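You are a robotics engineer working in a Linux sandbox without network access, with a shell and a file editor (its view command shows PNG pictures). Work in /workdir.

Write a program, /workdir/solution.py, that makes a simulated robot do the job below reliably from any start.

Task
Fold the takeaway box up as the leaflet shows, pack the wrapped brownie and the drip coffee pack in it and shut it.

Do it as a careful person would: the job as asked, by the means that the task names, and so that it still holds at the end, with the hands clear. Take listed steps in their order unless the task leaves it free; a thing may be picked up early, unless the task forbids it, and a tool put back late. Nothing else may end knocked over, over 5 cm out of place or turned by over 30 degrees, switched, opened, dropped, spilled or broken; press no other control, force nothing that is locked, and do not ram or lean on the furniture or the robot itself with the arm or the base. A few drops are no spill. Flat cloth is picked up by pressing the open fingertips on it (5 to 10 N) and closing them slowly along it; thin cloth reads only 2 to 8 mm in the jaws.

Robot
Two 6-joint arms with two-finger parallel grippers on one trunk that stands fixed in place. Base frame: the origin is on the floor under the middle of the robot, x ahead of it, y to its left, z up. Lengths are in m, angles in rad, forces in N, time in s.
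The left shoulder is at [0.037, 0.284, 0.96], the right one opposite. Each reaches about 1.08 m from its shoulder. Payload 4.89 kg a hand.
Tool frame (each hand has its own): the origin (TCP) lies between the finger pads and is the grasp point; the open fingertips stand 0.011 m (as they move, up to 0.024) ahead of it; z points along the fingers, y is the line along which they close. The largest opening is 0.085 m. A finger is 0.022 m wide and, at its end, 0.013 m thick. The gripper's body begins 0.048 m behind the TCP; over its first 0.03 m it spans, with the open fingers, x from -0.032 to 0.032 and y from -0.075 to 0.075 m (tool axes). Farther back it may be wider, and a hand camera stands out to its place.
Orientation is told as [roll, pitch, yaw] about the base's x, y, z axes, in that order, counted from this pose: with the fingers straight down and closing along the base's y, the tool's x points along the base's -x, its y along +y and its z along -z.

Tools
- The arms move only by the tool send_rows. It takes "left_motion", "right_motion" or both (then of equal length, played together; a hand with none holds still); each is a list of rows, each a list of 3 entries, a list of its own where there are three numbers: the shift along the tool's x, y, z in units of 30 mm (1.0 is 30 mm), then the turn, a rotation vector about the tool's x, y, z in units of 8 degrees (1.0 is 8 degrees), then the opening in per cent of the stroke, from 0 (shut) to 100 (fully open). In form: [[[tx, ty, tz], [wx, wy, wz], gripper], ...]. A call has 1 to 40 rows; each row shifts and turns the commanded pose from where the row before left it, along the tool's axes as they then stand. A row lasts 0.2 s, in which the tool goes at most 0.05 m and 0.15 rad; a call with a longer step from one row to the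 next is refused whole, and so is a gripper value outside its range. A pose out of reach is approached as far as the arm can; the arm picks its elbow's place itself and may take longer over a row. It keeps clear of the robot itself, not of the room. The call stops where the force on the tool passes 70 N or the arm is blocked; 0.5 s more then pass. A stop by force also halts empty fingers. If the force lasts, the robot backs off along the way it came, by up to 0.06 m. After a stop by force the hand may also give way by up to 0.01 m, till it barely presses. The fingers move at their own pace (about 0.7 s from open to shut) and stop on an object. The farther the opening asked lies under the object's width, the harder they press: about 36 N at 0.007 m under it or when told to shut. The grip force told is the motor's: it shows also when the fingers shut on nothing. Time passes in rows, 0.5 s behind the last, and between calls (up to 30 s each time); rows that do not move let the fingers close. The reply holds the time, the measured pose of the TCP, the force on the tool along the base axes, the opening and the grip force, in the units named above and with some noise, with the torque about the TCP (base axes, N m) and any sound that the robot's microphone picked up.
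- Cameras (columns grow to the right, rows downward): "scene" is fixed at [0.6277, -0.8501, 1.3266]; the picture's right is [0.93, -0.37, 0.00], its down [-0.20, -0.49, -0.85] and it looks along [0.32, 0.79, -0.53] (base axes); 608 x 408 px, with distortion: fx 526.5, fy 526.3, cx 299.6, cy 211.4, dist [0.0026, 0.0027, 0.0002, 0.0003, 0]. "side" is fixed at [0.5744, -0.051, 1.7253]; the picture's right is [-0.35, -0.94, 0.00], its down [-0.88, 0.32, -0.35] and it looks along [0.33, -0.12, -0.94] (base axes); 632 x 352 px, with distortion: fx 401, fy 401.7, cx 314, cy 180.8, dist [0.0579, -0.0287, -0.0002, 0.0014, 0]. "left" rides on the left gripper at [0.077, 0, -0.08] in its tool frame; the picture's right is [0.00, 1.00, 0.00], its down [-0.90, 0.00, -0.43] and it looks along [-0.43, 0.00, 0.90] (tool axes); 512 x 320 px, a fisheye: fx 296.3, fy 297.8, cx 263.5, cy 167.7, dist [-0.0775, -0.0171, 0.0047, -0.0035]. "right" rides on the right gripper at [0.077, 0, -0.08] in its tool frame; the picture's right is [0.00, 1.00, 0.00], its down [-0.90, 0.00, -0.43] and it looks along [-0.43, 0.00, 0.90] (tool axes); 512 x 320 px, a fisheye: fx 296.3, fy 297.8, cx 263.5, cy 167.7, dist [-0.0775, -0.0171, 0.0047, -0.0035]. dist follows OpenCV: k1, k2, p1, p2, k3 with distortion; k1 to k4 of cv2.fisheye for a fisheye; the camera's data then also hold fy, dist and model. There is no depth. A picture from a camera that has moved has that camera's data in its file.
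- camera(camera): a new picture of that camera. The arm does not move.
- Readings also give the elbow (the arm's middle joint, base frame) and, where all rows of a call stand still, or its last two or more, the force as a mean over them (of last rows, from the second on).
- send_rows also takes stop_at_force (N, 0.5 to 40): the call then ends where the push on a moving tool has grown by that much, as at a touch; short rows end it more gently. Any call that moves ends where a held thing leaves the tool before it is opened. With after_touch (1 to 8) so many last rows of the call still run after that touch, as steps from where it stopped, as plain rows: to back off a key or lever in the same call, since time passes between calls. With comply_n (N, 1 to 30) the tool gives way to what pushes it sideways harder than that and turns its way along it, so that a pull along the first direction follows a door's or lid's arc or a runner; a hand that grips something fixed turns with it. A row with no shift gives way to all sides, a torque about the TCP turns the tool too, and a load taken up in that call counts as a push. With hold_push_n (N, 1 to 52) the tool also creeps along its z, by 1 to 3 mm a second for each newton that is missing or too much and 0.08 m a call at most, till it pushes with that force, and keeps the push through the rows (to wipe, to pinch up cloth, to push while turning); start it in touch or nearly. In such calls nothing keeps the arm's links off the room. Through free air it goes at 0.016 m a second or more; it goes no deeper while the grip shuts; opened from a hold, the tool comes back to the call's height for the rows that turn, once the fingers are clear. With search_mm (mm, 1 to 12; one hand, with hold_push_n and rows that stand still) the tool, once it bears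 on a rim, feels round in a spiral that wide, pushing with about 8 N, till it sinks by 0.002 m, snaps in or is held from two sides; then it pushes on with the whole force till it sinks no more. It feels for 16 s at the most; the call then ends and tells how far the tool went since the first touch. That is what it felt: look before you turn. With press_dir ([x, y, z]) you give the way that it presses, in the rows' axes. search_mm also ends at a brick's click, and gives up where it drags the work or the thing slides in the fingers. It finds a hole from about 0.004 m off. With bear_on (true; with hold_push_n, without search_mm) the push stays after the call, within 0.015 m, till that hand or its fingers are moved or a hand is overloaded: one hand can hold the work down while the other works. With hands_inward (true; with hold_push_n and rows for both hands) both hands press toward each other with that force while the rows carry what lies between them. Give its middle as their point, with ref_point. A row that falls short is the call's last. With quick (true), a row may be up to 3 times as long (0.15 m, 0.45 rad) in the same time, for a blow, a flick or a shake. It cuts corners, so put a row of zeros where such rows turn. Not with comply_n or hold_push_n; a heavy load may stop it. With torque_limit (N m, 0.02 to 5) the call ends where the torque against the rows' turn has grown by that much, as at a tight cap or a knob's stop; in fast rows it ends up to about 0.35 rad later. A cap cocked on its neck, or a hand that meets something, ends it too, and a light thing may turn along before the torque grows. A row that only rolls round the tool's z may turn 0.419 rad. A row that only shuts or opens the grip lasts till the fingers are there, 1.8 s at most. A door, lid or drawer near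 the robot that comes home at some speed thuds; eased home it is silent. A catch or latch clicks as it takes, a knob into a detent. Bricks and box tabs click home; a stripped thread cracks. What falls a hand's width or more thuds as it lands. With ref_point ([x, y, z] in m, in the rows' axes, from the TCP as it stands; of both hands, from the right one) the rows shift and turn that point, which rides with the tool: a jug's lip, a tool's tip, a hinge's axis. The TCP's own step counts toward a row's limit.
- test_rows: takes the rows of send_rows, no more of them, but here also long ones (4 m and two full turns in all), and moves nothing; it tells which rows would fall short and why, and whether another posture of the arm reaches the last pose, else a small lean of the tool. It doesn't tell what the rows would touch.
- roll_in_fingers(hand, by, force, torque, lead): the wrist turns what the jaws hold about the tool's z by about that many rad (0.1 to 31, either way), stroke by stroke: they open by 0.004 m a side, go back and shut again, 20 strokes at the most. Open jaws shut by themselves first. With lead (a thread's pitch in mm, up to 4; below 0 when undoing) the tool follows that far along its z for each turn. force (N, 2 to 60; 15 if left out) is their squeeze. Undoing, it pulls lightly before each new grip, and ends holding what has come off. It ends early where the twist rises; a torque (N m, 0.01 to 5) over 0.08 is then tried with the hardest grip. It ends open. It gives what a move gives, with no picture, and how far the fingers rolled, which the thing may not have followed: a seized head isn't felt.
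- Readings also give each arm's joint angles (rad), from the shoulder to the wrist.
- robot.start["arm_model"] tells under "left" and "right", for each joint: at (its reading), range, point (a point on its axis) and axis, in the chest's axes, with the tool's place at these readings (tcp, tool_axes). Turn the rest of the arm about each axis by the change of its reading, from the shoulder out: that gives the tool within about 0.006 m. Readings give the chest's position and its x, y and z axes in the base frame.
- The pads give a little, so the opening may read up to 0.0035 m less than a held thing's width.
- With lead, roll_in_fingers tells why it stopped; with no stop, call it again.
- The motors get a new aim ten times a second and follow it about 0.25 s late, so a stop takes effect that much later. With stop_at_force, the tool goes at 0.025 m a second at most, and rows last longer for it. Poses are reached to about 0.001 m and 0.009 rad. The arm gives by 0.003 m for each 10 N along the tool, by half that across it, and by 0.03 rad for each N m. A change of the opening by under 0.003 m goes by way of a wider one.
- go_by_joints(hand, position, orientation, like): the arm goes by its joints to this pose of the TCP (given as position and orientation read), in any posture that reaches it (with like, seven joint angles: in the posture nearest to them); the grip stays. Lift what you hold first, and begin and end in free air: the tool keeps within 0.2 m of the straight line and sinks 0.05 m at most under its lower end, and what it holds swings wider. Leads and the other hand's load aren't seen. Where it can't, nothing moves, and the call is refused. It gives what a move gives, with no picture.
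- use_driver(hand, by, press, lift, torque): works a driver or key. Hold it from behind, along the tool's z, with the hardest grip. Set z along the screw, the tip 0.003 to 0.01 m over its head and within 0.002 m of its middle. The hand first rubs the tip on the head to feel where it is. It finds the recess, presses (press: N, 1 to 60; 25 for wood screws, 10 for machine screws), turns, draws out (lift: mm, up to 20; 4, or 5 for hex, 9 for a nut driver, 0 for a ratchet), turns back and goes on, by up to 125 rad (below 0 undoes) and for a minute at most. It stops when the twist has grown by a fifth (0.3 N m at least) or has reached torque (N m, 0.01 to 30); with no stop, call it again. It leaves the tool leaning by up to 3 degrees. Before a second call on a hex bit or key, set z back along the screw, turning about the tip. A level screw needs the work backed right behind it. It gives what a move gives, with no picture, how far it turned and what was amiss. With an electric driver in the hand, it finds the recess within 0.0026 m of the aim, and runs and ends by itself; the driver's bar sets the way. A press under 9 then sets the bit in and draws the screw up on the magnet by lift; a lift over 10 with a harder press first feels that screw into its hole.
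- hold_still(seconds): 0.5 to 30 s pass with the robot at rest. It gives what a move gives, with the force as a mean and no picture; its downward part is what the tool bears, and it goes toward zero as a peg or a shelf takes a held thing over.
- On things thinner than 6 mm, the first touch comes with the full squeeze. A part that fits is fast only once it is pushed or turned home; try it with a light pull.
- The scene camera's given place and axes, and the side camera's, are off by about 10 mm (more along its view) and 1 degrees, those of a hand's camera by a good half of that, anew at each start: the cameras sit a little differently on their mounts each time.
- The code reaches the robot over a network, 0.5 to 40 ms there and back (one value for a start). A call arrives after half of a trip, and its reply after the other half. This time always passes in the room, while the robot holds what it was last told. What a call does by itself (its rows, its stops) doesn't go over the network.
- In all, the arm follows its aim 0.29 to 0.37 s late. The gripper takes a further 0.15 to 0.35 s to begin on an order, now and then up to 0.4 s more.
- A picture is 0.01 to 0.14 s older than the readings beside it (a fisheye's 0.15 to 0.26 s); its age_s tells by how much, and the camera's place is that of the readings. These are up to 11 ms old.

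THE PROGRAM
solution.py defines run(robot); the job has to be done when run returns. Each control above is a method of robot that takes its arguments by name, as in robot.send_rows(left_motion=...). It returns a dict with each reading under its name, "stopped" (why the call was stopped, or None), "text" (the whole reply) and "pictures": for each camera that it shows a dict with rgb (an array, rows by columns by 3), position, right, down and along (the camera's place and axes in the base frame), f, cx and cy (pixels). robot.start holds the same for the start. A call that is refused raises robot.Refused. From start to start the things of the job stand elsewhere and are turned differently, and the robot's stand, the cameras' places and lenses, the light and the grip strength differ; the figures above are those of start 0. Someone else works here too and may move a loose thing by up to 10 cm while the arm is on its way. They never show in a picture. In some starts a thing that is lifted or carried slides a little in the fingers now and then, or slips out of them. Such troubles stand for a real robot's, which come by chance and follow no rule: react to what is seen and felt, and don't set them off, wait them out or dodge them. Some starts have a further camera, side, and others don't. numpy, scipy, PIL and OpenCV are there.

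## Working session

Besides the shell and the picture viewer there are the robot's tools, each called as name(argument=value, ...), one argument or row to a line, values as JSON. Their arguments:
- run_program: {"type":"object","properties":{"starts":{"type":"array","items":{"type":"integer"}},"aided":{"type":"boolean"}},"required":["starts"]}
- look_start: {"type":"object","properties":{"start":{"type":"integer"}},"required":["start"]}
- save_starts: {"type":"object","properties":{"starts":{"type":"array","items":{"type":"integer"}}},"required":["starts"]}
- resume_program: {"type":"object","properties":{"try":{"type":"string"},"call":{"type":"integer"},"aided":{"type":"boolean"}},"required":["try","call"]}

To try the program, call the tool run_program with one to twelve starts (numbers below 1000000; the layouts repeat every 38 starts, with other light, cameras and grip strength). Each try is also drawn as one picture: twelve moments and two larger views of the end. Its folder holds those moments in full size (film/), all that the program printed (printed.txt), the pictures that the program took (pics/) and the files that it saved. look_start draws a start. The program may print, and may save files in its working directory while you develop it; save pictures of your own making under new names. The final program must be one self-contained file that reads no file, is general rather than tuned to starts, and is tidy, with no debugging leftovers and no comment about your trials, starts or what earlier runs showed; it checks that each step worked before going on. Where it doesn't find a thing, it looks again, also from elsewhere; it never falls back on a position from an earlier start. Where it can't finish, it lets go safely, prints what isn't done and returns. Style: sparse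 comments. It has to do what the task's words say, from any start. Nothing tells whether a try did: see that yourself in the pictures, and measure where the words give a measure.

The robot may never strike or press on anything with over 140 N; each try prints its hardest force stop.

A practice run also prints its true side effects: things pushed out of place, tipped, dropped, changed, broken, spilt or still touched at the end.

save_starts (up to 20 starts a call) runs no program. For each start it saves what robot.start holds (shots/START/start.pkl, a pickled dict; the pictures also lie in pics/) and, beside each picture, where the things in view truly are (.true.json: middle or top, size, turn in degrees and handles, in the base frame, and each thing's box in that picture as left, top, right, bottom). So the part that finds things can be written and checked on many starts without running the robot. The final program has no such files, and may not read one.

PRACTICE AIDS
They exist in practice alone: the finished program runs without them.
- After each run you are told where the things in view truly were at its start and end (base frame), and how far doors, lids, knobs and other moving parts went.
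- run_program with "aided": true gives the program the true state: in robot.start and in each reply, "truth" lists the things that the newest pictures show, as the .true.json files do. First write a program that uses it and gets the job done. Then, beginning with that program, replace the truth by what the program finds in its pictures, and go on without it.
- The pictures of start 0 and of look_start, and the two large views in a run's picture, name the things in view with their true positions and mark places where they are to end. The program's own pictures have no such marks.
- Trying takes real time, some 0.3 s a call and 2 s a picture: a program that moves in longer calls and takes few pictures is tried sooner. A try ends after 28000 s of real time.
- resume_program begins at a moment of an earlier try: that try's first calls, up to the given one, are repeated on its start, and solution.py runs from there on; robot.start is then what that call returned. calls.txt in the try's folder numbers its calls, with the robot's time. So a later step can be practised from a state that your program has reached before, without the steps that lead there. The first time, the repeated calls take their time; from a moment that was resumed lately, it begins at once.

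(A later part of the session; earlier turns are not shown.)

```bash
cd /workdir; ls; wc -l src/*.py; cat mk.sh; cat lg.sh
```

```text
__pycache__
dev
lg.sh
mk.sh
pics
runs
shots
solution.py
src
start0
tools.py
v
  107 src/a_base.py
  209 src/b_vision.py
  180 src/c_arms.py
  168 src/d_poses.py
  232 src/e_job.py
  239 src/f_steps.py
  127 src/g_packs.py
  132 src/h_station.py
   96 src/i_run.py
 1490 total
#!/bin/bash
# mk.sh LAST [run step]
cd /workdir
(cat src/*.py dev/wrap.py; echo; echo "LAST = ${1:-99}"; if [ -n "$2" ]; then echo "RESUME = $(cat runs/$2*/state_$(printf %02d $3).txt)"; else echo "RESUME = None"; fi) > solution.py
python3 -m py_compile solution.py
[ -n "$2" ] && echo $(basename runs/$2*) $(cut -c1-20 runs/$2*/state_$(printf %02d $3).txt)
exit 0
#!/bin/bash
# lg.sh run from to [keys regex]
python3 - "$@" <<'P'
import sys,re,glob
run,a,b=sys.argv[1],int(sys.argv[2]),int(sys.argv[3]); keys=sys.argv[4] if len(sys.argv)>4 else 'NONE'
for l in open(glob.glob(f'/workdir/runs/{run}*/log.txt')[0] if not glob.glob(f'/workdir/runs/{run}/log.txt') else f'/workdir/runs/{run}/log.txt'):
    if not a<=int(l.split()[0])<=b: continue
    l=re.sub(r' [lr] p=\S* h=\S* g=\S* (F=\S*)',r' o\1',l.rstrip())
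    l=re.sub(r'(t=\d+ )((?:grip|touch|lift|push|bear|go|roll|pinch|dwell):\d+<)*([a-z_<>]*:\d+)\S*',r'\1\3',l)
    l=re.sub(r' ((?:[a-zA-Z]+=-?\d+,)*[a-zA-Z]+=-?\d+)(?= |$)',lambda m:' '+','.join(x for x in m.group(1).split(',') if re.match(f'(t|{keys})=',x)),l)
    print(re.sub(r'; the commanded pose.*','',l)[:210])
P
```

```bash
cd /workdir; cat src/a_base.py src/b_vision.py
```

```text
"""Folds the takeaway box, packs the coffee and the brownie and shuts the lid.

Lengths are in mm and angles in degrees. The box's frame has its origin on the board under the
middle of the floor, u toward the lid, v to the left and z up. A side s is +1 (left) or -1 (right).
"""
import re
from contextlib import suppress
from copy import copy
from itertools import product
from typing import NamedTuple

import cv2
import numpy as np
from scipy.spatial.transform import Rotation

LEFT, RIGHT = 1, -1
HAND = {LEFT: 'left', RIGHT: 'right'}
U, V, Z = np.eye(3)
UPRIGHT = np.diag([-1.0, 1.0, -1.0])
SHOULDER = np.array([60.0, 420.0, 960.0])
TRUNK_FRONT, ARM_CONTACT = 290, 105
LEAFLET_DEPTH, SHELF_DEPTH, SHELF_HEIGHT = 450, 350, 490  # from the table's near edge


class Failed(Exception):
    pass


def vec(*values):
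    return np.array(values, float)


def unit(v):
    return v / np.linalg.norm(v, axis=-1, keepdims=True)


def sin(a):
    return np.sin(np.radians(a))


def cos(a):
    return np.cos(np.radians(a))


def way(a):
    return vec(cos(a), 0, sin(a))


def heading(a):
    return vec(cos(a), sin(a), 0)


def wrap(a, period=360):
    return (a + period / 2) % period - period / 2


def turn(axis, a):
    return Rotation.from_rotvec(axis * np.radians(a)).as_matrix()


def frame(z, y):
    z = unit(z)
    y = unit(y - z * (y @ z))
    return np.column_stack([np.cross(y, z), y, z])


def lean(ahead=0, left=0, spin=0):
    """Fingers down, the hand's body leaning toward +u and +v."""
    return turn(V, ahead) @ turn(U, -left) @ turn(Z, spin) @ UPRIGHT


def tip_length(gap):
    return np.interp(gap, (0, 20.6, 42.9, 64, 85), (23.9, 24.0, 22.0, 17.9, 10.9))


class Pose(NamedTuple):
    p: np.ndarray
    R: np.ndarray
    gap: float = 0

    def shift(self, u=0, v=0, z=0):
        return self._replace(p=self.p + (u, v, z))

    def back(self, distance):
        return self._replace(p=self.p - distance * self.R[:, 2])

    def opened(self, gap):
        return self._replace(gap=gap)

    def height(self):
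        half, tip = self.gap / 2, tip_length(self.gap)
        corners = np.abs(self.R[2, :2]) @ vec((11, 9), (half + 6.35, half + 13))
        return self.p[2] + (self.R[2, 2] * vec(tip, tip - 4) - corners).min()

    def at_height(self, z):
        return self.shift(z=z - self.height())

    def toward(self, other, share):
        step = Rotation.from_matrix(self.R.T @ other.R).as_rotvec()
        return Pose(self.p + share * (other.p - self.p), self.R @ Rotation.from_rotvec(share * step).as_matrix(), other.gap)


def tip_at(point, R, gap=0, x=0, y=0, up=0):
    """The pose that brings the finger's point (x, y, up from its tip) to this point."""
    return Pose(vec(*point) - R @ vec(x, y, tip_length(gap) - up), R, gap)


HALF = 1.5
SIZES = {'coffee': (95, 48, 16), 'brownie': (75, 46, 17)}
GRIP_TILTS = {'coffee': 28, 'brownie': 18}
GRIP_GAPS = {'coffee': 43, 'brownie': 39}
HAND_BODY = (((-60, 45), (-46, 46), (-200, -45)), ((-55, 55), (-55, 55), (-290, -190)), ((30, 100), (-26, 26), (-130, -72)))


def mirrored(*half):
    return [*half, *[(u, -v) for u, v in reversed(half)]]


def slab(outline, height):
    return vec(*[(*point, z) for z in (0, height) for point in outline])


def make_panels():
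    """Each panel's parent, crease direction and corners in the flat blank; the first lies on its crease."""
    panels = {'floor': (None, U, mirrored((-44, 88), (44, 88))),
              'front': ('floor', V, mirrored((-44, 86.5), (-102.3, 86.5))),
              'back': ('floor', -V, mirrored((44, 86.5), (102, 86.5))),
              'lid': ('back', -V, mirrored((102, 78), (186.5, 78))),
              'flap': ('lid', -V, mirrored((186.5, 73), (222, 73), (233, 66), (238, 53)))}
    ear = vec((46.5, 85), (100.5, 85), (100, 101), (84, 125.5), (46.5, 125.5))
    for s in HAND:
        for key, parent, outline in (
                (('ear', -1, s), 'front', ear * (-1, 1)), (('ear', 1, s), 'back', ear),
                (('outer', s), 'floor', vec((-45.5, 88), (45.5, 88), (45.5, 146.3), (-45.5, 146.3))),
                (('top', s), ('outer', s), vec((-42, 146.3), (42, 146.3), (42, 153), (-42, 153))),
                (('inner', s), ('top', s), vec((-41.5, 153), (41.5, 153), (38.5, 209.5), (-38.5, 209.5))),
                (('wing', s), 'lid', vec((104, 77), (179, 77), (163, 127), (150, 125), (128, 113), (111, 95)))):
            panels[key] = (parent, s * U, outline * (1, s))
    return {key: (parent, axis, slab(outline, 2 * HALF)) for key, (parent, axis, outline) in panels.items()}


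PANELS = make_panels()


def placing(state):
    return turn(Z, state['yaw']), vec(state['x'], state['y'], state['z'])


def box_shape(state):
    frames, solids = {None: placing(state)}, []
    for key, (parent, axis, corners) in PANELS.items():
        R, origin = frames[parent]
        if state.get(key):
            pivot, fold = corners[0] + HALF * Z, turn(axis, state[key])
            R, origin = R @ fold, origin + R @ (pivot - fold @ pivot)
        frames[key] = R, origin
        solids.append(corners @ R.T + origin)
    return solids


def item_shape(state):
    (length, width, height), (R, origin) = state['size'], placing(state)
    return [slab(mirrored((-length / 2, width / 2), (length / 2, width / 2)), height) @ R.T + origin]


def sample(image, points):
    points = points.astype(np.float32)
    return cv2.remap(image, points[..., 0], points[..., 1], cv2.INTER_LINEAR)


def fill(image, points, value=1):
    cv2.fillConvexPoly(image, cv2.convexHull(np.int32(np.clip(points, -2000, 2000) * 16)), value, shift=4)


class Picture:
    """An undistorted picture. Its layer `pale` is +1 on card, -1 on wood and 0 where it cannot tell."""

    def __init__(self, camera, data, mounts, hands):
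        self.camera, self.f = camera, data['f']
        self.place = 1000 * vec(*data['position']), vec(data['right'], data['down'], data['along'])
        self.mount(mounts)
        fisheye = data.get('model') == 'fisheye'
        size = np.int32(vec(*data['rgb'].shape[1::-1]) * (1.55 if fisheye else 1))
        self.centre = size / 2
        lens = vec((self.f, 0, data['cx']), (0, data.get('fy', self.f), data['cy']), (0, 0, 1))
        ideal = vec((self.f, 0, self.centre[0]), (0, self.f, self.centre[1]), (0, 0, 1))
        maps = (cv2.fisheye if fisheye else cv2).initUndistortRectifyMap(
            lens, vec(*data.get('dist', [0] * 4)), np.eye(3), ideal, tuple(size.tolist()), cv2.CV_32FC1)
        rgb = cv2.remap(cv2.GaussianBlur(np.float32(data['rgb']), (0, 0), 0.6), *maps, cv2.INTER_LINEAR)
        self.red, self.green, blue = cv2.split(rgb + 3)
        self.ratio = np.minimum(blue / self.red, 1)
        self.known = cv2.erode(np.float32(rgb.sum(2) > 25), np.ones((3, 3)))
        for s, hand in hands.items():
            self.hide(hand, HAND[s] == camera)
        self.warmth = (self.red - blue) / np.float32(np.median(np.append((self.red - blue)[self.ratio < 0.35], 100)))
        self.pale = self.known * np.clip(np.minimum((self.ratio - 0.45) / 0.08, (0.75 - self.warmth) / 0.1), -1, 1)

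    def for_packs(self):
        """A copy whose layers also tell a pack's dark sides from wood."""
        twin = copy(self)
        twin.ratio, twin.pale = 0.8 * (1 - np.clip(self.warmth, 0.3, 1)), self.known * np.clip((0.58 - self.warmth) / 0.1, -1, 1)
        return twin

    def mount(self, values):
        """Corrects the camera's place, axes and blur by the values known for it."""
        if (self.camera, 0) in values or not hasattr(self, 'eye'):
            error, (eye, axes) = vec(*[values.get((self.camera, i), 0) for i in range(7)]), self.place
            self.eye, self.axes, self.blur = eye + error[:3] @ axes, turn(error[3:6], 1) @ axes, error[6]

    def hide(self, hand, own):
        half, tip = hand.gap / 2, tip_length(hand.gap)
        blocks = [((-x, x), side * vec(*y), z) for side in HAND for x, y, z in (
            (15, (half - 4, half + 17), (tip - 45, tip + 4)), (17, (half, half + 37), (-45, tip - 27)), (22, (0, 78), (-80, -38)))]
        for block in blocks + ([] if own else list(HAND_BODY)):
            corners = hand.p + vec(*product(*block)) @ hand.R.T
            if ((corners - self.eye) @ self.axes[2]).max() > 20:
                fill(self.known, self.project(corners), 0)

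    def project(self, points):
        local = (points - self.eye) @ self.axes.T
        return self.centre + self.f * local[..., :2] / np.maximum(local[..., 2:], 5)

    def outline(self, solids):
        mask = np.zeros_like(self.pale)
        for solid in solids:
            fill(mask, self.project(solid))
        return mask

    def edges(self, solids, reach):
        """Pairs points of the silhouette with the nearest steps from wood to something paler."""
        corners, rows, first = self.project(np.vstack(solids)), [], 0
        for solid in solids:
            hull = first + cv2.convexHull(np.float32(corners[first:first + len(solid)]), returnPoints=False)[:, 0]
            for i, j in zip(hull, np.roll(hull, -1)):
                count = min(int(np.linalg.norm(corners[j] - corners[i]) / 5), 100)
                rows += [(i, j, (n + 0.5) / count) for n in range(count)]
            first += len(solid)
        i, j, t = vec(*rows or [(0, 1, 0)]).T
        blend = np.eye(first)[np.int32(i)] * (1 - t[:, None]) + np.eye(first)[np.int32(j)] * t[:, None]
        points, normals = self.project(blend @ np.vstack(solids)), unit(corners[np.int32(j)] - corners[np.int32(i)])[:, ::-1] * (1, -1)
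        offsets = np.arange(-reach - 3, reach + 3.1, 0.5)
        lines = points[:, None] + offsets[:, None] * normals[:, None]
        ratio, pale = sample(self.ratio, lines), sample(self.pale, lines)
        step = (ratio[:, 4:-8] - ratio[:, 8:-4]) * (pale[:, :-12] > 0) * (pale[:, 12:] < 0)
        best = np.argmax(step * np.exp(-(offsets[6:-6] / reach) ** 2), axis=1)
        near = step * (np.abs(np.arange(step.shape[1]) - best[:, None]) < 4)
        weights = np.maximum(near - near.max(1, keepdims=True) / 2, 1e-9)
        found = points + normals * (weights @ offsets[6:-6] / weights.sum(1))[:, None]
        outside = points[:, None] + vec((2,), (4,)) * normals[:, None]
        visible = (sample(self.outline(solids), outside).max(1) < 0.5) & (np.abs(pale[:, [2 * reach, -2 * reach - 1]]).min(1) > 0.2)
        keep = visible & (near.max(1) > 0.07)
        return blend[keep], normals[keep], found[keep], visible.sum()


def refine(pictures, shape, state, spreads, reaches=(12, 8, 5, 3)):
    """Fits the values named in spreads. Returns the new state and each picture's share of silhouette that fits."""
    keys, scales = list(spreads), vec(*spreads.values())
    start, x = vec(*[state.get(key, 0) for key in keys]), np.zeros(len(keys))

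    def trial(x):
        values = state | dict(zip(keys, start + x * scales))
        for picture in pictures:
            picture.mount(values)
        return values

    def misfits(x):
        corners = np.vstack(shape(trial(x)))
        return [((picture.project(blend @ corners) - found) * normals).sum(1) + picture.blur
                for picture, (blend, normals, found, _) in zip(pictures, pairs)]

    for reach in reaches:
        solids = shape(trial(x))
        pairs = [picture.edges(solids, reach) for picture in pictures]
        misfit = np.concatenate(misfits(x))
        slopes = np.column_stack([np.concatenate(misfits(x + 0.01 * e)) - misfit for e in np.eye(len(x))]) / 0.01
        change = np.zeros(len(x))
        for width in reach * vec(1, 0.6, 0.4, 0.3, 0.3):
            weighted = slopes.T / (1 + ((misfit + slopes @ change) / width) ** 2) ** 2 / 2
            change = -np.linalg.solve(weighted @ slopes + np.eye(len(x)), weighted @ misfit + x)
        x = x + change
    return trial(x), [(np.abs(misfit) < 1.5).sum() / (pair[3] + 10) for misfit, pair in zip(misfits(x), pairs)]


def scan(pictures, shape, state, ranges, cost=0):
    """Tries a grid of values for the one whose silhouette covers most card and least wood."""
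    def merit(values):
        solids = shape(state | values)
        return (sum(np.vdot(picture.outline(solids), picture.pale) for picture in pictures)
                - cost * sum(abs(value - state[key]) for key, value in values.items()))
    return state | max((dict(zip(ranges, values)) for values in product(*ranges.values())), key=merit)


def ground(centre, radius, z, cell):
    steps = np.arange(-radius, radius + 1, cell)
    return np.stack(np.broadcast_arrays(centre[0] + steps, centre[1] + steps[:, None], z), axis=-1)


def search(layers, shape, state, grids, yaws):
    """Finds where the shape, seen from above, lies on the layers with a rim of wood around it."""
    cell, best = grids[0][0, 1, 0] - grids[0][0, 0, 0], (-np.inf, None)
    plans = [sum(sample(layer, picture.project(grid)) for picture, layer in layers) for grid in grids]
    for yaw in yaws:
        solids = shape(state | {'x': 0, 'y': 0, 'z': 0, 'yaw': yaw})
        radius = int(np.abs(np.vstack(solids)).max() / cell) + 6
        inside = np.zeros((2 * radius + 1,) * 2, np.float32)
        for solid in solids:
            fill(inside, solid[:, :2] / cell + radius)
        rim = cv2.dilate(inside, np.ones((9, 9))) - cv2.dilate(inside, np.ones((3, 3)))
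        for grid, plan in zip(grids, plans):
            match = np.minimum(*[cv2.filter2D(plan, -1, kernel, borderType=cv2.BORDER_CONSTANT)
                                 for kernel in (inside / inside.sum(), -rim / rim.sum())])
            if match.max() > best[0]:
                best = match.max(), state | dict(zip('xyz', grid.reshape(-1, 3)[match.argmax()]), yaw=yaw)
    return best
```

```bash
cd /workdir; cat src/c_arms.py src/d_poses.py src/e_job.py
```

```text
class Arms:
    """Moves the hands through poses given in the box's frame."""

    def __init__(self, robot):
        self.robot, self.last = robot, robot.start
        self.origin, self.axes = np.zeros(3), np.eye(3)
        self.aims = {s: self.measured(s) for s in HAND}
        self.samples = {s: 0 for s in HAND}
        self.bearing = {s: False for s in HAND}
        self.carrying, self.clicks = None, 0

    def measured(self, s):
        R = Rotation.from_euler('xyz', self.last[HAND[s] + '_orientation']).as_matrix() @ UPRIGHT
        return Pose(1000 * vec(*self.last[HAND[s] + '_position']), R, self.gap(s))

    def local(self, pose):
        return Pose(self.axes.T @ (pose.p - self.origin), self.axes.T @ pose.R, pose.gap)

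    def world(self, pose):
        return Pose(self.origin + self.axes @ pose.p, self.axes @ pose.R, pose.gap)

    def aim(self, s):
        return self.local(self.aims[s])

    def pose(self, s):
        return self.local(self.measured(s))

    def gap(self, s):
        return 1000 * self.last[HAND[s] + '_opening']

    def gripping(self, s):
        return 1 < self.gap(s) < 82 and self.last[HAND[s] + '_grasp_force'] > 0.8

    def force(self, s):
        return self.axes.T @ vec(*self.last[HAND[s] + '_wrist_force'])

    def anchor(self, s):
        self.aims[s] = self.measured(s).opened(self.aims[s].gap)
        self.samples[s] = 0

    def sample(self, paths, step):
        now, samples = {s: self.aims[s] for s in paths}, []
        for i in range(max(map(len, paths.values()))):
            goals = {s: self.world(path[min(i, len(path) - 1)]) for s, path in paths.items()}
            size = max(max(np.linalg.norm(goals[s].p - now[s].p) / step,
                           Rotation.from_matrix(now[s].R.T @ goals[s].R).magnitude() / 0.13) for s in paths)
            count = max(1, int(np.ceil(size - 1e-6)))
            samples += [{s: now[s].toward(goals[s], (j + 1) / count) for s in paths} for j in range(count)]
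            now = goals
        return samples

    def rows(self, s, samples):
        poses = [self.aims[s]] + [sample[s] for sample in samples]
        return [[(a.R.T @ (b.p - a.p) / 30).tolist(),
                 (Rotation.from_matrix(a.R.T @ b.R).as_rotvec() / np.radians(8)).tolist(),
                 float(np.clip(b.gap / 0.85, 0, 100))] for a, b in zip(poses, poses[1:])]

    def check_spacing(self, samples):
        tracks = {s: [self.aims[s]] + [sample.get(s, self.aims[s]) for sample in samples] for s in HAND}
        distances = spacing(*[(s, vec(*[pose.p for pose in track]), vec(*[pose.R[:, 2] for pose in track])) for s, track in tracks.items()])
        if distances.min() < min(ARM_CONTACT, distances[0] - 5):
            raise Failed('the arms would meet')

    def move(self, paths, step=35, wait=0, **options):
        """Returns False if the motion ended early at a touch."""
        samples = self.sample(paths, step)
        self.check_spacing(samples)
        samples += samples[-1:] * wait
        while samples:
            part, samples = samples[:40], samples[40:]
            self.last = self.robot.send_rows(**{HAND[s] + '_motion': self.rows(s, part) for s in paths}, **options)
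            stopped, short = self.last['stopped'], 'short by' in self.last['text']
            self.clicks += 'click' in self.last['text']
            for s in paths:
                self.aims[s] = part[-1][s]
                if stopped or short or 'hold_push_n' in options:
                    self.anchor(s)
                elif np.linalg.norm(self.force(s)) < 2.2:
                    # Rows are relative, so free readings are averaged into the aim to cancel its offset.
                    self.samples[s] = min(self.samples[s] + 1, 3)
                    self.aims[s] = self.aims[s].toward(self.measured(s).opened(self.aims[s].gap), 1 / self.samples[s])
            if self.carrying and not self.gripping(self.carrying):
                self.carrying = None
                raise Failed('the load slipped out of the fingers')
            if stopped and 'held thing' in stopped:
                rest = part[int(re.search(r'row (\d+)', stopped).group(1)) - 1:] + samples
                samples = self.sample({s: [self.local(sample[s]) for sample in rest] for s in paths}, step + 1)
            elif stopped and 'stop_at_force' in options:
                return False
            elif stopped:
                raise Failed('a hand was stopped: ' + stopped)
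            elif short and max(np.linalg.norm(self.aims[s].p - part[-1][s].p) for s in paths) > 15:
                raise Failed('a pose is out of reach')
        return True

    def go(self, s, *path, **options):
        return self.move({s: path}, **options)

    def arrive(self, s, *path, **options):
        self.go(s, *path, **options)
        self.go(s, path[-1])

    def grip(self, s, gap, wait=4):
        self.go(s, self.aim(s).opened(gap), wait=wait)
        return self.gap(s)

    def touch(self, s, z, force=3):
        return not self.go(s, self.aim(s).at_height(z), step=3, stop_at_force=force)

    def push(self, s, path, force, **options):
        return self.go(s, *path, hold_push_n=force, press_dir=(-path[0].R[2]).tolist(), **options)

    def bear(self, s, force, wait=7):
        self.push(s, [self.aim(s)], force, wait=wait, bear_on=True)
        self.bearing[s] = True

    def relax(self, s, force):
        for _ in range(3):
            sideways = self.force(s)[:2]
            if np.linalg.norm(sideways) < 3:
                break
            self.push(s, [self.aim(s).shift(*sideways / 2.8)], force, wait=2, bear_on=True)

    def lift(self, s, z=32):
        self.go(s, self.aim(s).shift(z=z), step=10, wait=1)
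        self.anchor(s)
        self.samples[s], self.bearing[s] = 1, False

    def let_go(self, s):
        if self.gripping(s):
            self.go(s, self.aim(s).shift(z=0.5))
            self.anchor(s)
            if self.carrying == s:
                self.touch(s, 3)
                self.carrying = None
            self.grip(s, min(self.gap(s) + (21 if self.gap(s) < 30 else 10), 85), 3)
        elif self.bearing[s]:
            self.lift(s, 20)
        self.go(s, self.aim(s).back(75))
        self.bearing[s] = False

    def dwell(self, seconds=8):
        self.last = self.robot.hold_still(seconds=seconds)
        self.clicks += 'click' in self.last['text']


def skeleton(s, points, tool):
    """For TCPs and tool directions: the arm's bends from shoulder to hand, its stretch and the sine of the wrist's bend."""
    base = SHOULDER * (1, s, 1)
    wrist = points - 242 * tool - base
    bearing = np.arctan2(wrist[..., 1], wrist[..., 0]) + s * np.arcsin(133 / np.maximum(np.hypot(wrist[..., 0], wrist[..., 1]), 133))
    side = np.stack([-np.sin(bearing), np.cos(bearing), 0 * bearing], axis=-1)
    link, offset = np.cross(tool, side), -133 * s * side
    end = wrist - 99.7 * unit(link) - offset
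    span = np.linalg.norm(end, axis=-1, keepdims=True)
    along = (span ** 2 + 425 ** 2 - 392 ** 2) / (2 * span)
    elbow = unit(end) * along + np.cross(unit(end), side) * np.sqrt(np.maximum(425 ** 2 - along ** 2, 0))
    return base + vec(offset, elbow + 1.3 * offset, elbow, end, end + offset, wrist, wrist + 120 * tool, wrist - 50 * tool), span[..., 0], np.linalg.norm(link, axis=-1)


def strain(s, points, tool, table):
    """Grows from 0 as the arm comes near its limits, the trunk, the wall shelf or the leaflet."""
    (bends, span, bend), (axes, origin) = skeleton(s, points, tool), placing(table)
    arm = (vec(bends[5], *np.linspace(bends[2], bends[3], 7)) - origin) @ axes
    excesses = ((span - 770) / 30, (0.4 - bend) / 0.15, (TRUNK_FRONT - bends[5:7, ..., 0].min(0)) / 25,
                (arm[0, ..., 0] - LEAFLET_DEPTH + 90) / 20,
                (np.minimum(arm[..., 0] - SHELF_DEPTH, arm[..., 2] - SHELF_HEIGHT).max(0) + 90) / 20)
    return sum(np.maximum(excess, 0) ** 2 for excess in excesses)


def spacing(*arms):
    """The distance between the middle lines of two arms, each given as for skeleton."""
    one, other = [np.concatenate(np.linspace(bends[:-1], bends[1:], 7, dtype=np.float32)) for bends, _, _ in (skeleton(*arm) for arm in arms)]
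    return np.min([np.linalg.norm(other - point, axis=-1).min(0) for point in one], axis=0)


def crowding(*arms):
    return (np.maximum(ARM_CONTACT + 35 - spacing(*arms), 0) / 15) ** 2


LID_HINGE = vec(43, 0, 59.8)
LID, FLAP = 84.5, 51.5
FINGERTIPS = vec(*[(a * x, b * y, z) for a in (1, -1) for b in (1, -1) for x, y, z in ((11, 6.35, 0), (9, 13, -4))])
ONE_FINGER = vec(*[(a * x, y, z) for a in (1, -1) for x, y, z in ((11, -3, 0), (11, 3.35, 0), (9, 10, -4))])


class Hold(NamedTuple):
    """A press on the card 9 mm under the pose, reached by the shifts in via, or a pinch on a wall."""
    pose: Pose
    force: float
    via: tuple = ()
    pinch: bool = False


HOLD_FRONT = Hold(tip_at((-33, -20, 12), lean(-30), 85, x=11), 40, ((0, 0, 60),))
HOLD_REAR = Hold(tip_at((36, 70, 12), lean(), 85, x=-11), 40, ((-30, 0, 20), (-20, 0, 0)))


def hold_side(s):
    return Hold(tip_at((0, 80 * s, 12), lean(), 85), 35)


def hold_wall(s):
    return Hold(tip_at((-8, 84.7 * s, 23), lean(-12), 9.7).opened(30), 12, pinch=True)


def hold_rim(s):
    return Hold(tip_at((0, 89.5 * s, 69.3), lean(0, 25 * s, -90 * s), x=-2.7), 30, ((0, 50 * s, 72),))


def tab_grip(s):
    """The open fingers stand over the two cut edges at the end of a flat side."""
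    return tip_at((0, 198 * s, 12), lean(spin=-90 * s), 85)


def tips_on(point, normal, R):
    return tip_at(point - normal * (FINGERTIPS @ R.T @ normal).min(), R)


def finger_on(s, point, normal, R):
    return point - normal * (ONE_FINGER * (1, -s, 1) @ R.T @ normal).min()


def camera_pose(eye, target, spin=0, gap=0):
    along = unit(vec(*target) - eye)
    right = unit(heading(90 + spin) - along * (heading(90 + spin) @ along))
    R = turn(right, 25.5) @ frame(along, right)
    return Pose(vec(*eye) - R @ vec(77, 0, -80), R, gap)


def lid_axes(back, lid):
    return vec(44, 0, HALF) + 58 * way(back), way(back + lid), way(back + lid + 90)


def wing_edge(s, back, lid, press=0, tilt=20, up=0, v=97):
    hinge, along, inner = lid_axes(back, lid)
    point = hinge + (77 - (v - 78) * 0.327 - press) * along + s * v * V - HALF * inner
    return tip_at(point, turn(Z, 18 * s) @ lean(0, tilt * s), x=11, y=0 if up else 6.35 * s, up=up)


def lid_pinch(back, slope, gap=0, sink=1):
    hinge, along, inner = lid_axes(back, slope - back)
    R = frame(V - along, inner)
    return Pose(hinge + 62 * along - 50 * V - sink * Z, R, gap).back(24)


def front_edge(a, press=0, tilt=0, up=0):
    point = vec(-44, -50, HALF) + (58.3 - press) * way(180 - a) + HALF * way(270 - a)
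    return tip_at(point, lean(-tilt), x=-11, up=up)


def front_face(s, a, tilt=45):
    R = lean(-min(tilt, np.interp(a, (60, 100, 150), (45, 35, 20))), s * np.interp(a, (60, 120), (0, 18)))
    point = vec(-44, 50 * s, HALF) + np.interp(a, (40, 90, 150), (50, 42, 44)) * way(180 - a) + HALF * way(270 - a)
    return tips_on(point, way(270 - a), R)


def between_walls(s, u, z):
    return tip_at((u, 58 * s, z), lean(0, 18 * s))


def ear_face(k, s, a, wall=90):
    """k is +1 for an ear of the back wall and -1 for one of the front wall."""
    up, inner = vec(k * cos(wall), 0, sin(wall)), vec(-k * sin(wall), 0, cos(wall))
    e = max(a, -4)
    along, normal = cos(e) * s * V + sin(e) * inner, sin(e) * s * V - cos(e) * inner
    swing = 40 * vec(k * (sin(e) - sin(a)), s * (cos(a) - cos(e)), 0)
    R = turn(Z, -k * s * np.interp(a, (-30, 0, 60), (4, 12, 0))) @ lean(
        -k * np.interp(a, (60, 130), (0, 6)), s * np.interp(a, (-20, 0, 60, 130), (53, 51, 44, 28)))
    point = vec(44 * k, 85 * s, HALF) + 10 * up + np.interp(a, (0, 90), (30, 27)) * along + HALF * normal + swing
    return tips_on(point, normal, R).at_height(np.interp(a, (-50, -5, 30, 60, 100, 120, 150), (10, 5.5, 8, 13, 19, 19, 13)))


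def side_point(s, outer, top, inner, reach):
    """A point on the outside of the side's inner wall, and the normal there."""
    def along(a):
        return vec(0, s * cos(a), sin(a))
    normal = along(outer + top + inner - 90)
    hinge = vec(0, 88 * s, HALF) + 58.3 * along(outer) + 6.7 * along(outer + top)
    return hinge + reach * along(outer + top + inner) + HALF * normal, normal


def side_edge(s, inner, press=0):
    return tip_at(side_point(s, 0, 0, inner, 59 - press)[0], lean(spin=-90 * s), x=-11)


def side_flat(s, outer, inner, lap=14):
    point = side_point(s, outer, 0, inner, 59)[0] + (0, s * lap * np.tan(np.radians(max(outer + inner - 90, 0))), -lap)
    return tip_at(point, lean(spin=-90 * s), x=-11)


def side_face(s, outer, top, inner, reach, tilt, gap):
    R = lean(0, s * tilt)
    return tip_at(finger_on(s, *side_point(s, outer, top, inner, reach), R), R, gap, y=-s * (gap / 2 + 3))


def side_pinch(s, gap, z, tilt):
    width = max(gap, 9.7)
    return tip_at((0, s * (90.5 if gap else 89.5), z), lean(0, s * tilt), width, y=s * width / 2).opened(gap)


def flap_pinch(s, slope, a, gap=0):
    along = way(slope + a)
    R = frame(-cos(30) * s * V - sin(30) * along, -s * way(slope + a + 90))
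    return Pose(LID_HINGE + LID * way(slope) + 24 * along + 48 * s * V, R, gap).back(24)


def wing_pinch(s, slope, a, gap=0):
    inner = way(slope + 90)
    along = s * cos(a) * V + sin(a) * inner
    R = frame(-cos(30) * along - sin(30) * way(slope), sin(a) * V - s * cos(a) * inner)
    return Pose(LID_HINGE + 46 * way(slope) + 77 * s * V + 20 * along, R, gap).back(24)


def wing_face(s, slope, a, gap=45):
    """With no gap given, the second finger backs the lid."""
    inner = way(slope + 90)
    R = frame(-cos(30) * s * V - sin(30) * way(slope), -s * inner)
    normal = s * sin(a) * V - cos(a) * inner
    point = LID_HINGE + 50 * way(slope) + s * (77 + 35 * cos(a)) * V + 35 * sin(a) * inner + HALF * normal
    point = finger_on(s, point, normal, R)
    if gap is None:
        gap = (point - LID_HINGE) @ inner - 1
    return tip_at(point, R, gap, y=-s * (gap / 2 + 3))


def lid_back(s, slope):
    R = lean(0, 25 * s)
    if slope < 90:
        return tip_at(LID_HINGE + (LID + HALF) * way(slope) + 10 * s * V, R, x=11, up=18)
    return tips_on(LID_HINGE + 68 * way(slope) + HALF * way(slope - 90) + 16 * s * V, way(slope - 90), R)


def flap_tip(s, u, z, tilt):
    pose = tip_at((0, 32 * s, 0), lean(tilt, 18 * s)).at_height(z)
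    corner = pose.p + pose.R @ vec(-11, 0, 24)
    contact = corner + pose.R[:, 2] * (z + 8 - corner[2]) / pose.R[2, 2]
    return pose.shift(u=u - contact[0])


def lid_top(s, u, z):
    return tip_at((u, 35 * s, 0), lean(0, 25 * s, -90 * s)).at_height(z)


def back_face(s, u):
    return tip_at((u, 0, 0), lean(0, 22 * s), x=11).at_height(45)


CREASES = [key for key in PANELS if key != 'floor']
EDGE_MARGIN = 25
MOUNT_SPREADS = {(camera, i): spread for camera in HAND.values() for i, spread in enumerate((5, 5, 5, 0.6, 0.6, 0.6, 0.5))}
VIEWS = ((-100, 210, 250), (-150, 230, 330), (-20, 270, 300))


def table_edge(pictures, box):
    """A frame on the table's near edge, in front of the box, with its x pointing into the table."""
    grid = ground((box['x'], box['y']), 450, box['z'], 5)
    votes = vec(*[sample(picture.pale, picture.project(grid)) for picture in pictures])
    wood = cv2.morphologyEx(np.uint8((votes.min(0) < -0.5) & (votes.max(0) < 0.5)), cv2.MORPH_OPEN, np.ones((3, 3)))
    _, labels, stats, _ = cv2.connectedComponentsWithStats(wood)
    points = grid[labels == 1 + stats[1:, cv2.CC_STAT_AREA].argmax()] - placing(box)[1]
    gap, yaw = min((-(points @ heading(yaw)).min(), yaw) for yaw in range(-70, 71))
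    return dict(zip('xyz', placing(box)[1] - gap * heading(yaw)), yaw=yaw)


class Job:
    """Keeps what is known of the box, the packs and the table, and the cameras' corrections."""

    def __init__(self, robot):
        self.robot, self.arms = robot, Arms(robot)
        self.mounts, self.items, self.box, self.table = {}, {}, {}, {}
        self.level, self.locks = 0, {}

    def picture(self, camera, reply=None):
        data = (reply or self.robot.camera(camera=camera))['pictures'][camera]
        return Picture(camera, data, self.mounts, {s: self.arms.measured(s) for s in HAND})

    def settle(self, box):
        self.box = box
        self.arms.axes, self.arms.origin = placing(box | {'z': box['z'] + self.level})

    def find_blank(self, pictures, centre, heights):
        grids = [ground(centre, 560, z, 8) for z in heights]
        return search([(picture, picture.pale) for picture in pictures], box_shape, dict.fromkeys(CREASES, 0), grids, range(0, 360, 10))

    def strain(self, s, pose):
        pose = self.arms.world(pose)
        return strain(s, pose.p, pose.R[:, 2], self.table)

    def vantage(self, s, eye, target, spin=0):
        """The camera's pose, drawn toward the table's edge as far as the arm needs it."""
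        inward = self.arms.axes.T @ heading(self.table['yaw'])
        poses = [camera_pose(eye - back * inward, target, spin, 85) for back in range(0, 241, 30)]
        return min(poses, key=lambda pose: max(self.strain(s, pose), 0.3))

    def easiest(self, s, poses, *others):
        """The first of the poses that is within easy reach and clear of the other hand's poses."""
        def arm(s, pose):
            return s, self.arms.world(pose).p, self.arms.axes @ pose.R[:, 2]
        return min(poses, key=lambda pose: max(self.strain(s, pose) + max(
            crowding(arm(s, pose), arm(-s, other)) for other in (self.arms.aim(-s), *others)), 0.3))

    def view(self, s, eye=VIEWS[0]):
        yaw = self.table['yaw'] - self.box['yaw']
        spin = yaw if abs(yaw) > 55 else 0
        return self.easiest(s, [self.vantage(s, turn(Z, spin) @ ((vec(*eye) + shift) * (1, s, 1)), (30, 20 * s, 20), spin)
                                for shift in ((0, 0, 0), (0, 40, 0), (60, 30, 0), (0, 80, 0), (90, 70, 0))])

    def park(self, s, *others):
        spin = self.table['yaw'] - self.box['yaw']
        poses = [Pose(turn(Z, spin) @ (u, v * s, 180), lean(spin=spin), 85) for v in (270, 340, 420) for u in (-90, 0, 90)]
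        self.arms.go(s, self.easiest(s, poses, *others))

    def stereo(self, eye, target, spin=0):
        """Pictures from both hands, mirrored but for the spin."""
        shift = spin / 2 * V
        self.arms.move({s: [self.vantage(s, vec(*eye) * (1, s, 1) + shift - 110 * heading(spin),
                                         vec(*target) * (1, s, 1) + shift, spin)] for s in HAND}, wait=2)
        return [self.picture(camera) for camera in HAND.values()]

    def survey(self):
        """Finds the blank and the table's edge, and calibrates the hands' cameras on the blank."""
        arms, start = self.arms, self.robot.start
        pictures = [self.picture(camera, start) for camera in start['pictures']]
        for attempt in range(4):
            score, box = self.find_blank(pictures, (750, 0), range(600, 901, 20))
            if score > 0.6:
                self.table = table_edge(pictures, box)
                arms.axes, arms.origin = placing(self.table)[0], placing(box)[1] + 68 * heading(box['yaw'])
                pictures = self.stereo((-80, 200, 330), (-10, 110, 0))
                for spin in (55, -55):
                    pictures += self.stereo((-30, 115, 250), (-20, 100, 0), spin)
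                pictures += self.stereo((-60, 210, 250), (-40, 20, 0))
                box = self.find_blank(pictures, arms.origin, box['z'] + np.arange(-30, 31, 10))[1]
                box, shares = refine(pictures, box_shape, box, {'x': 20, 'y': 20, 'z': 20, 'yaw': 8} | MOUNT_SPREADS, (25, 16, 10, 6, 4, 3))
                if min(shares) > 0.55:
                    self.mounts = {key: box.pop(key) for key in MOUNT_SPREADS}
                    self.table = table_edge(pictures, box)
                    self.settle(box | {'yaw': wrap(box['yaw'])})
                    for name in SIZES:
                        self.spot(name, pictures, arms.origin, 560)
                    return
            arms.axes, arms.origin = np.eye(3), np.zeros(3)
            arms.move({s: [Pose(vec(480, 200 * s - 80, 1000), lean(-20, spin=30 * (attempt - 1)), 85)] for s in HAND}, wait=2)
            pictures = [self.picture(camera) for camera in start['pictures']]
        raise Failed('the blank was not found')

    def fit_box(self, pictures, box, doubtful):
        for key in doubtful:
            box = scan(pictures, box_shape, box, {key: [box[key], *range(-60 if key == 'lid' or 'ear' in key else 0, 125, 6)]}, 4)
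        spreads = {'x': 6, 'y': 6, 'yaw': 3} | {key: 8 for key in CREASES if box[key]}
        box, shares = refine(pictures, box_shape, box, spreads)
        return min(shares), box

    def refind_box(self, pictures, box):
        for step, count in ((24, 8), (8, 3)):
            box = scan(pictures, box_shape, box, {key: box[key] + step * np.arange(-count, count + 1) for key in 'xy'})
            box = scan(pictures, box_shape, box, {'yaw': box['yaw'] + step / 3 * np.arange(-count, count + 1)})
        return box

    def look(self, s, expected=None):
        """Measures the box's place and creases with a free hand; expected holds the creases just worked on."""
        expected, pictures = expected or {}, []
        for eye in VIEWS:
            self.arms.go(s, self.view(s, eye), wait=2)
            pictures.append(self.picture(HAND[s]))
            guess = self.box | expected
            share, box = self.fit_box(pictures, guess, expected)
            if share < 0.55:
                share, box = max((share, box), self.fit_box(pictures, self.refind_box(pictures, guess), expected), key=lambda fit: fit[0])
            if share > 0.45:
                self.settle(self.box | {key: box[key] for key in ('x', 'y', 'yaw', *expected)})
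                for name in self.items:
                    self.spot(name, pictures, placing(self.items[name])[1], 170)
                return box
        raise Failed('the box was not recognised')

    def confirm(self, s, folds):
        """Checks that each crease rests within its tolerance of the angle expected; those with none are hard to see."""
        self.box |= {key: angle for key, (angle, tolerance) in folds.items() if not tolerance}
        box = self.look(s, {key: angle for key, (angle, tolerance) in folds.items() if tolerance})
        if any(abs(box[key] - angle) > tolerance for key, (angle, tolerance) in folds.items() if tolerance):
            raise Failed('a fold does not stand as it should')

    def spot(self, name, pictures, centre, radius):
        """Looks for a pack on the board and notes its place if it is seen."""
        pictures, layers = [picture.for_packs() for picture in pictures], []
        for picture in pictures:
            green = np.clip((picture.green / picture.red - 1.07) / 0.05, -1, 1) * (1 if name == 'coffee' else -1)
            layers.append((picture, np.minimum(picture.pale, green) * picture.known * (1 - picture.outline(box_shape(self.box)))))
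        z = self.box['z']
        score, item = search(layers, item_shape, {'size': SIZES[name]}, [ground(centre, radius, z + 11, 4)], range(0, 180, 10))
        if score < 0.45:
            return False
        item, shares = refine(pictures, item_shape, item | {'z': z}, {'x': 10, 'y': 10, 'yaw': 10}, (10, 6, 4, 3))
        seen = min(score, 0.85) + max(shares) > 1.15
        if seen:
            self.items[name] = item
        return seen

    def seek(self, s, name):
        """Finds a pack from above where it was last seen, else anywhere around the box."""
        arms = self.arms
        places = [arms.axes.T @ (placing(self.items[name])[1] - arms.origin)] if name in self.items else []
        for place in places + [vec(170, 240 * s, 0), vec(30, 300 * s, 0)]:
            arms.go(s, self.vantage(s, place + (-170, 0, 270), place), wait=2)
            if self.spot(name, [self.picture(HAND[s])], arms.origin + arms.axes @ place, 300):
                return True
        return False

    def free(self, s):
        if self.arms.bearing[s]:
            self.arms.let_go(s)
            self.look(s)

    def clear_hands(self):
        for s in sorted(HAND, key=self.arms.bearing.get):
            self.free(s)
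            self.park(s)

    def withdraw(self):
        """Lets go with both hands, the holding one last, and takes them away from the box."""
        arms = self.arms
        for s in sorted(HAND, key=arms.bearing.get):
            arms.anchor(s)
            with suppress(Failed, self.robot.Refused):
                if self.box and arms.pose(s).height() < 140:
                    arms.let_go(s)
                    arms.go(s, arms.aim(s).shift(v=60 * s, z=max(150 - arms.aim(s).height(), 0)))
            with suppress(Failed, self.robot.Refused):
                if self.box:
                    self.park(s)
            arms.bearing[s] = False

    def pinch(self, s, low, high, what, gap=0):
        if not low < self.arms.grip(s, gap) < high:
            raise Failed(what + ' was missed')

    def holds(self, s, hold):
        arms = self.arms
        return arms.bearing[s] and arms.gripping(s) == hold.pinch and np.linalg.norm((arms.pose(s).p - hold.pose.p)[:2]) < 8

    def hold(self, s, hold):
        """Holds the box with one hand and checks that with the other."""
        if self.holds(s, hold):
            return
        if self.arms.bearing[s]:
            self.arms.let_go(s)
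        self.free(-s)
        (self.take_wall if hold.pinch else self.press)(s, hold)

    def press(self, s, hold):
        arms, pose = self.arms, hold.pose
        via = [pose.shift(*shift) for shift in hold.via]
        for _ in range(4):
            far = np.linalg.norm(arms.aim(s).p - pose.p) > 130
            arms.arrive(s, *[pose.shift(z=90)] * int(far), *via, pose.shift(z=8), pose)
            touched = arms.touch(s, pose.height() - 16)
            error = arms.pose(s).height() - pose.height() + 9.2
            if touched and abs(error) < 4:
                arms.bear(s, hold.force)
                arms.relax(s, hold.force)
                self.look(-s)
                if np.linalg.norm((arms.pose(s).p - pose.p)[:2]) < 4:
                    self.level += error * (pose.height() < 20)
                    return self.settle(self.box)
            arms.lift(s, 70)
            self.look(-s)
        raise Failed('the box could not be held down')

    def take_wall(self, s, hold):
        arms = self.arms
        arms.arrive(s, hold.pose.back(110), hold.pose.back(60))
        if not arms.go(s, hold.pose, step=5, stop_at_force=6):
            raise Failed('the side wall was missed')
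        self.pinch(s, 7.5, 12, 'the side wall')
        arms.bear(s, hold.force, 3)
        self.look(-s)
```

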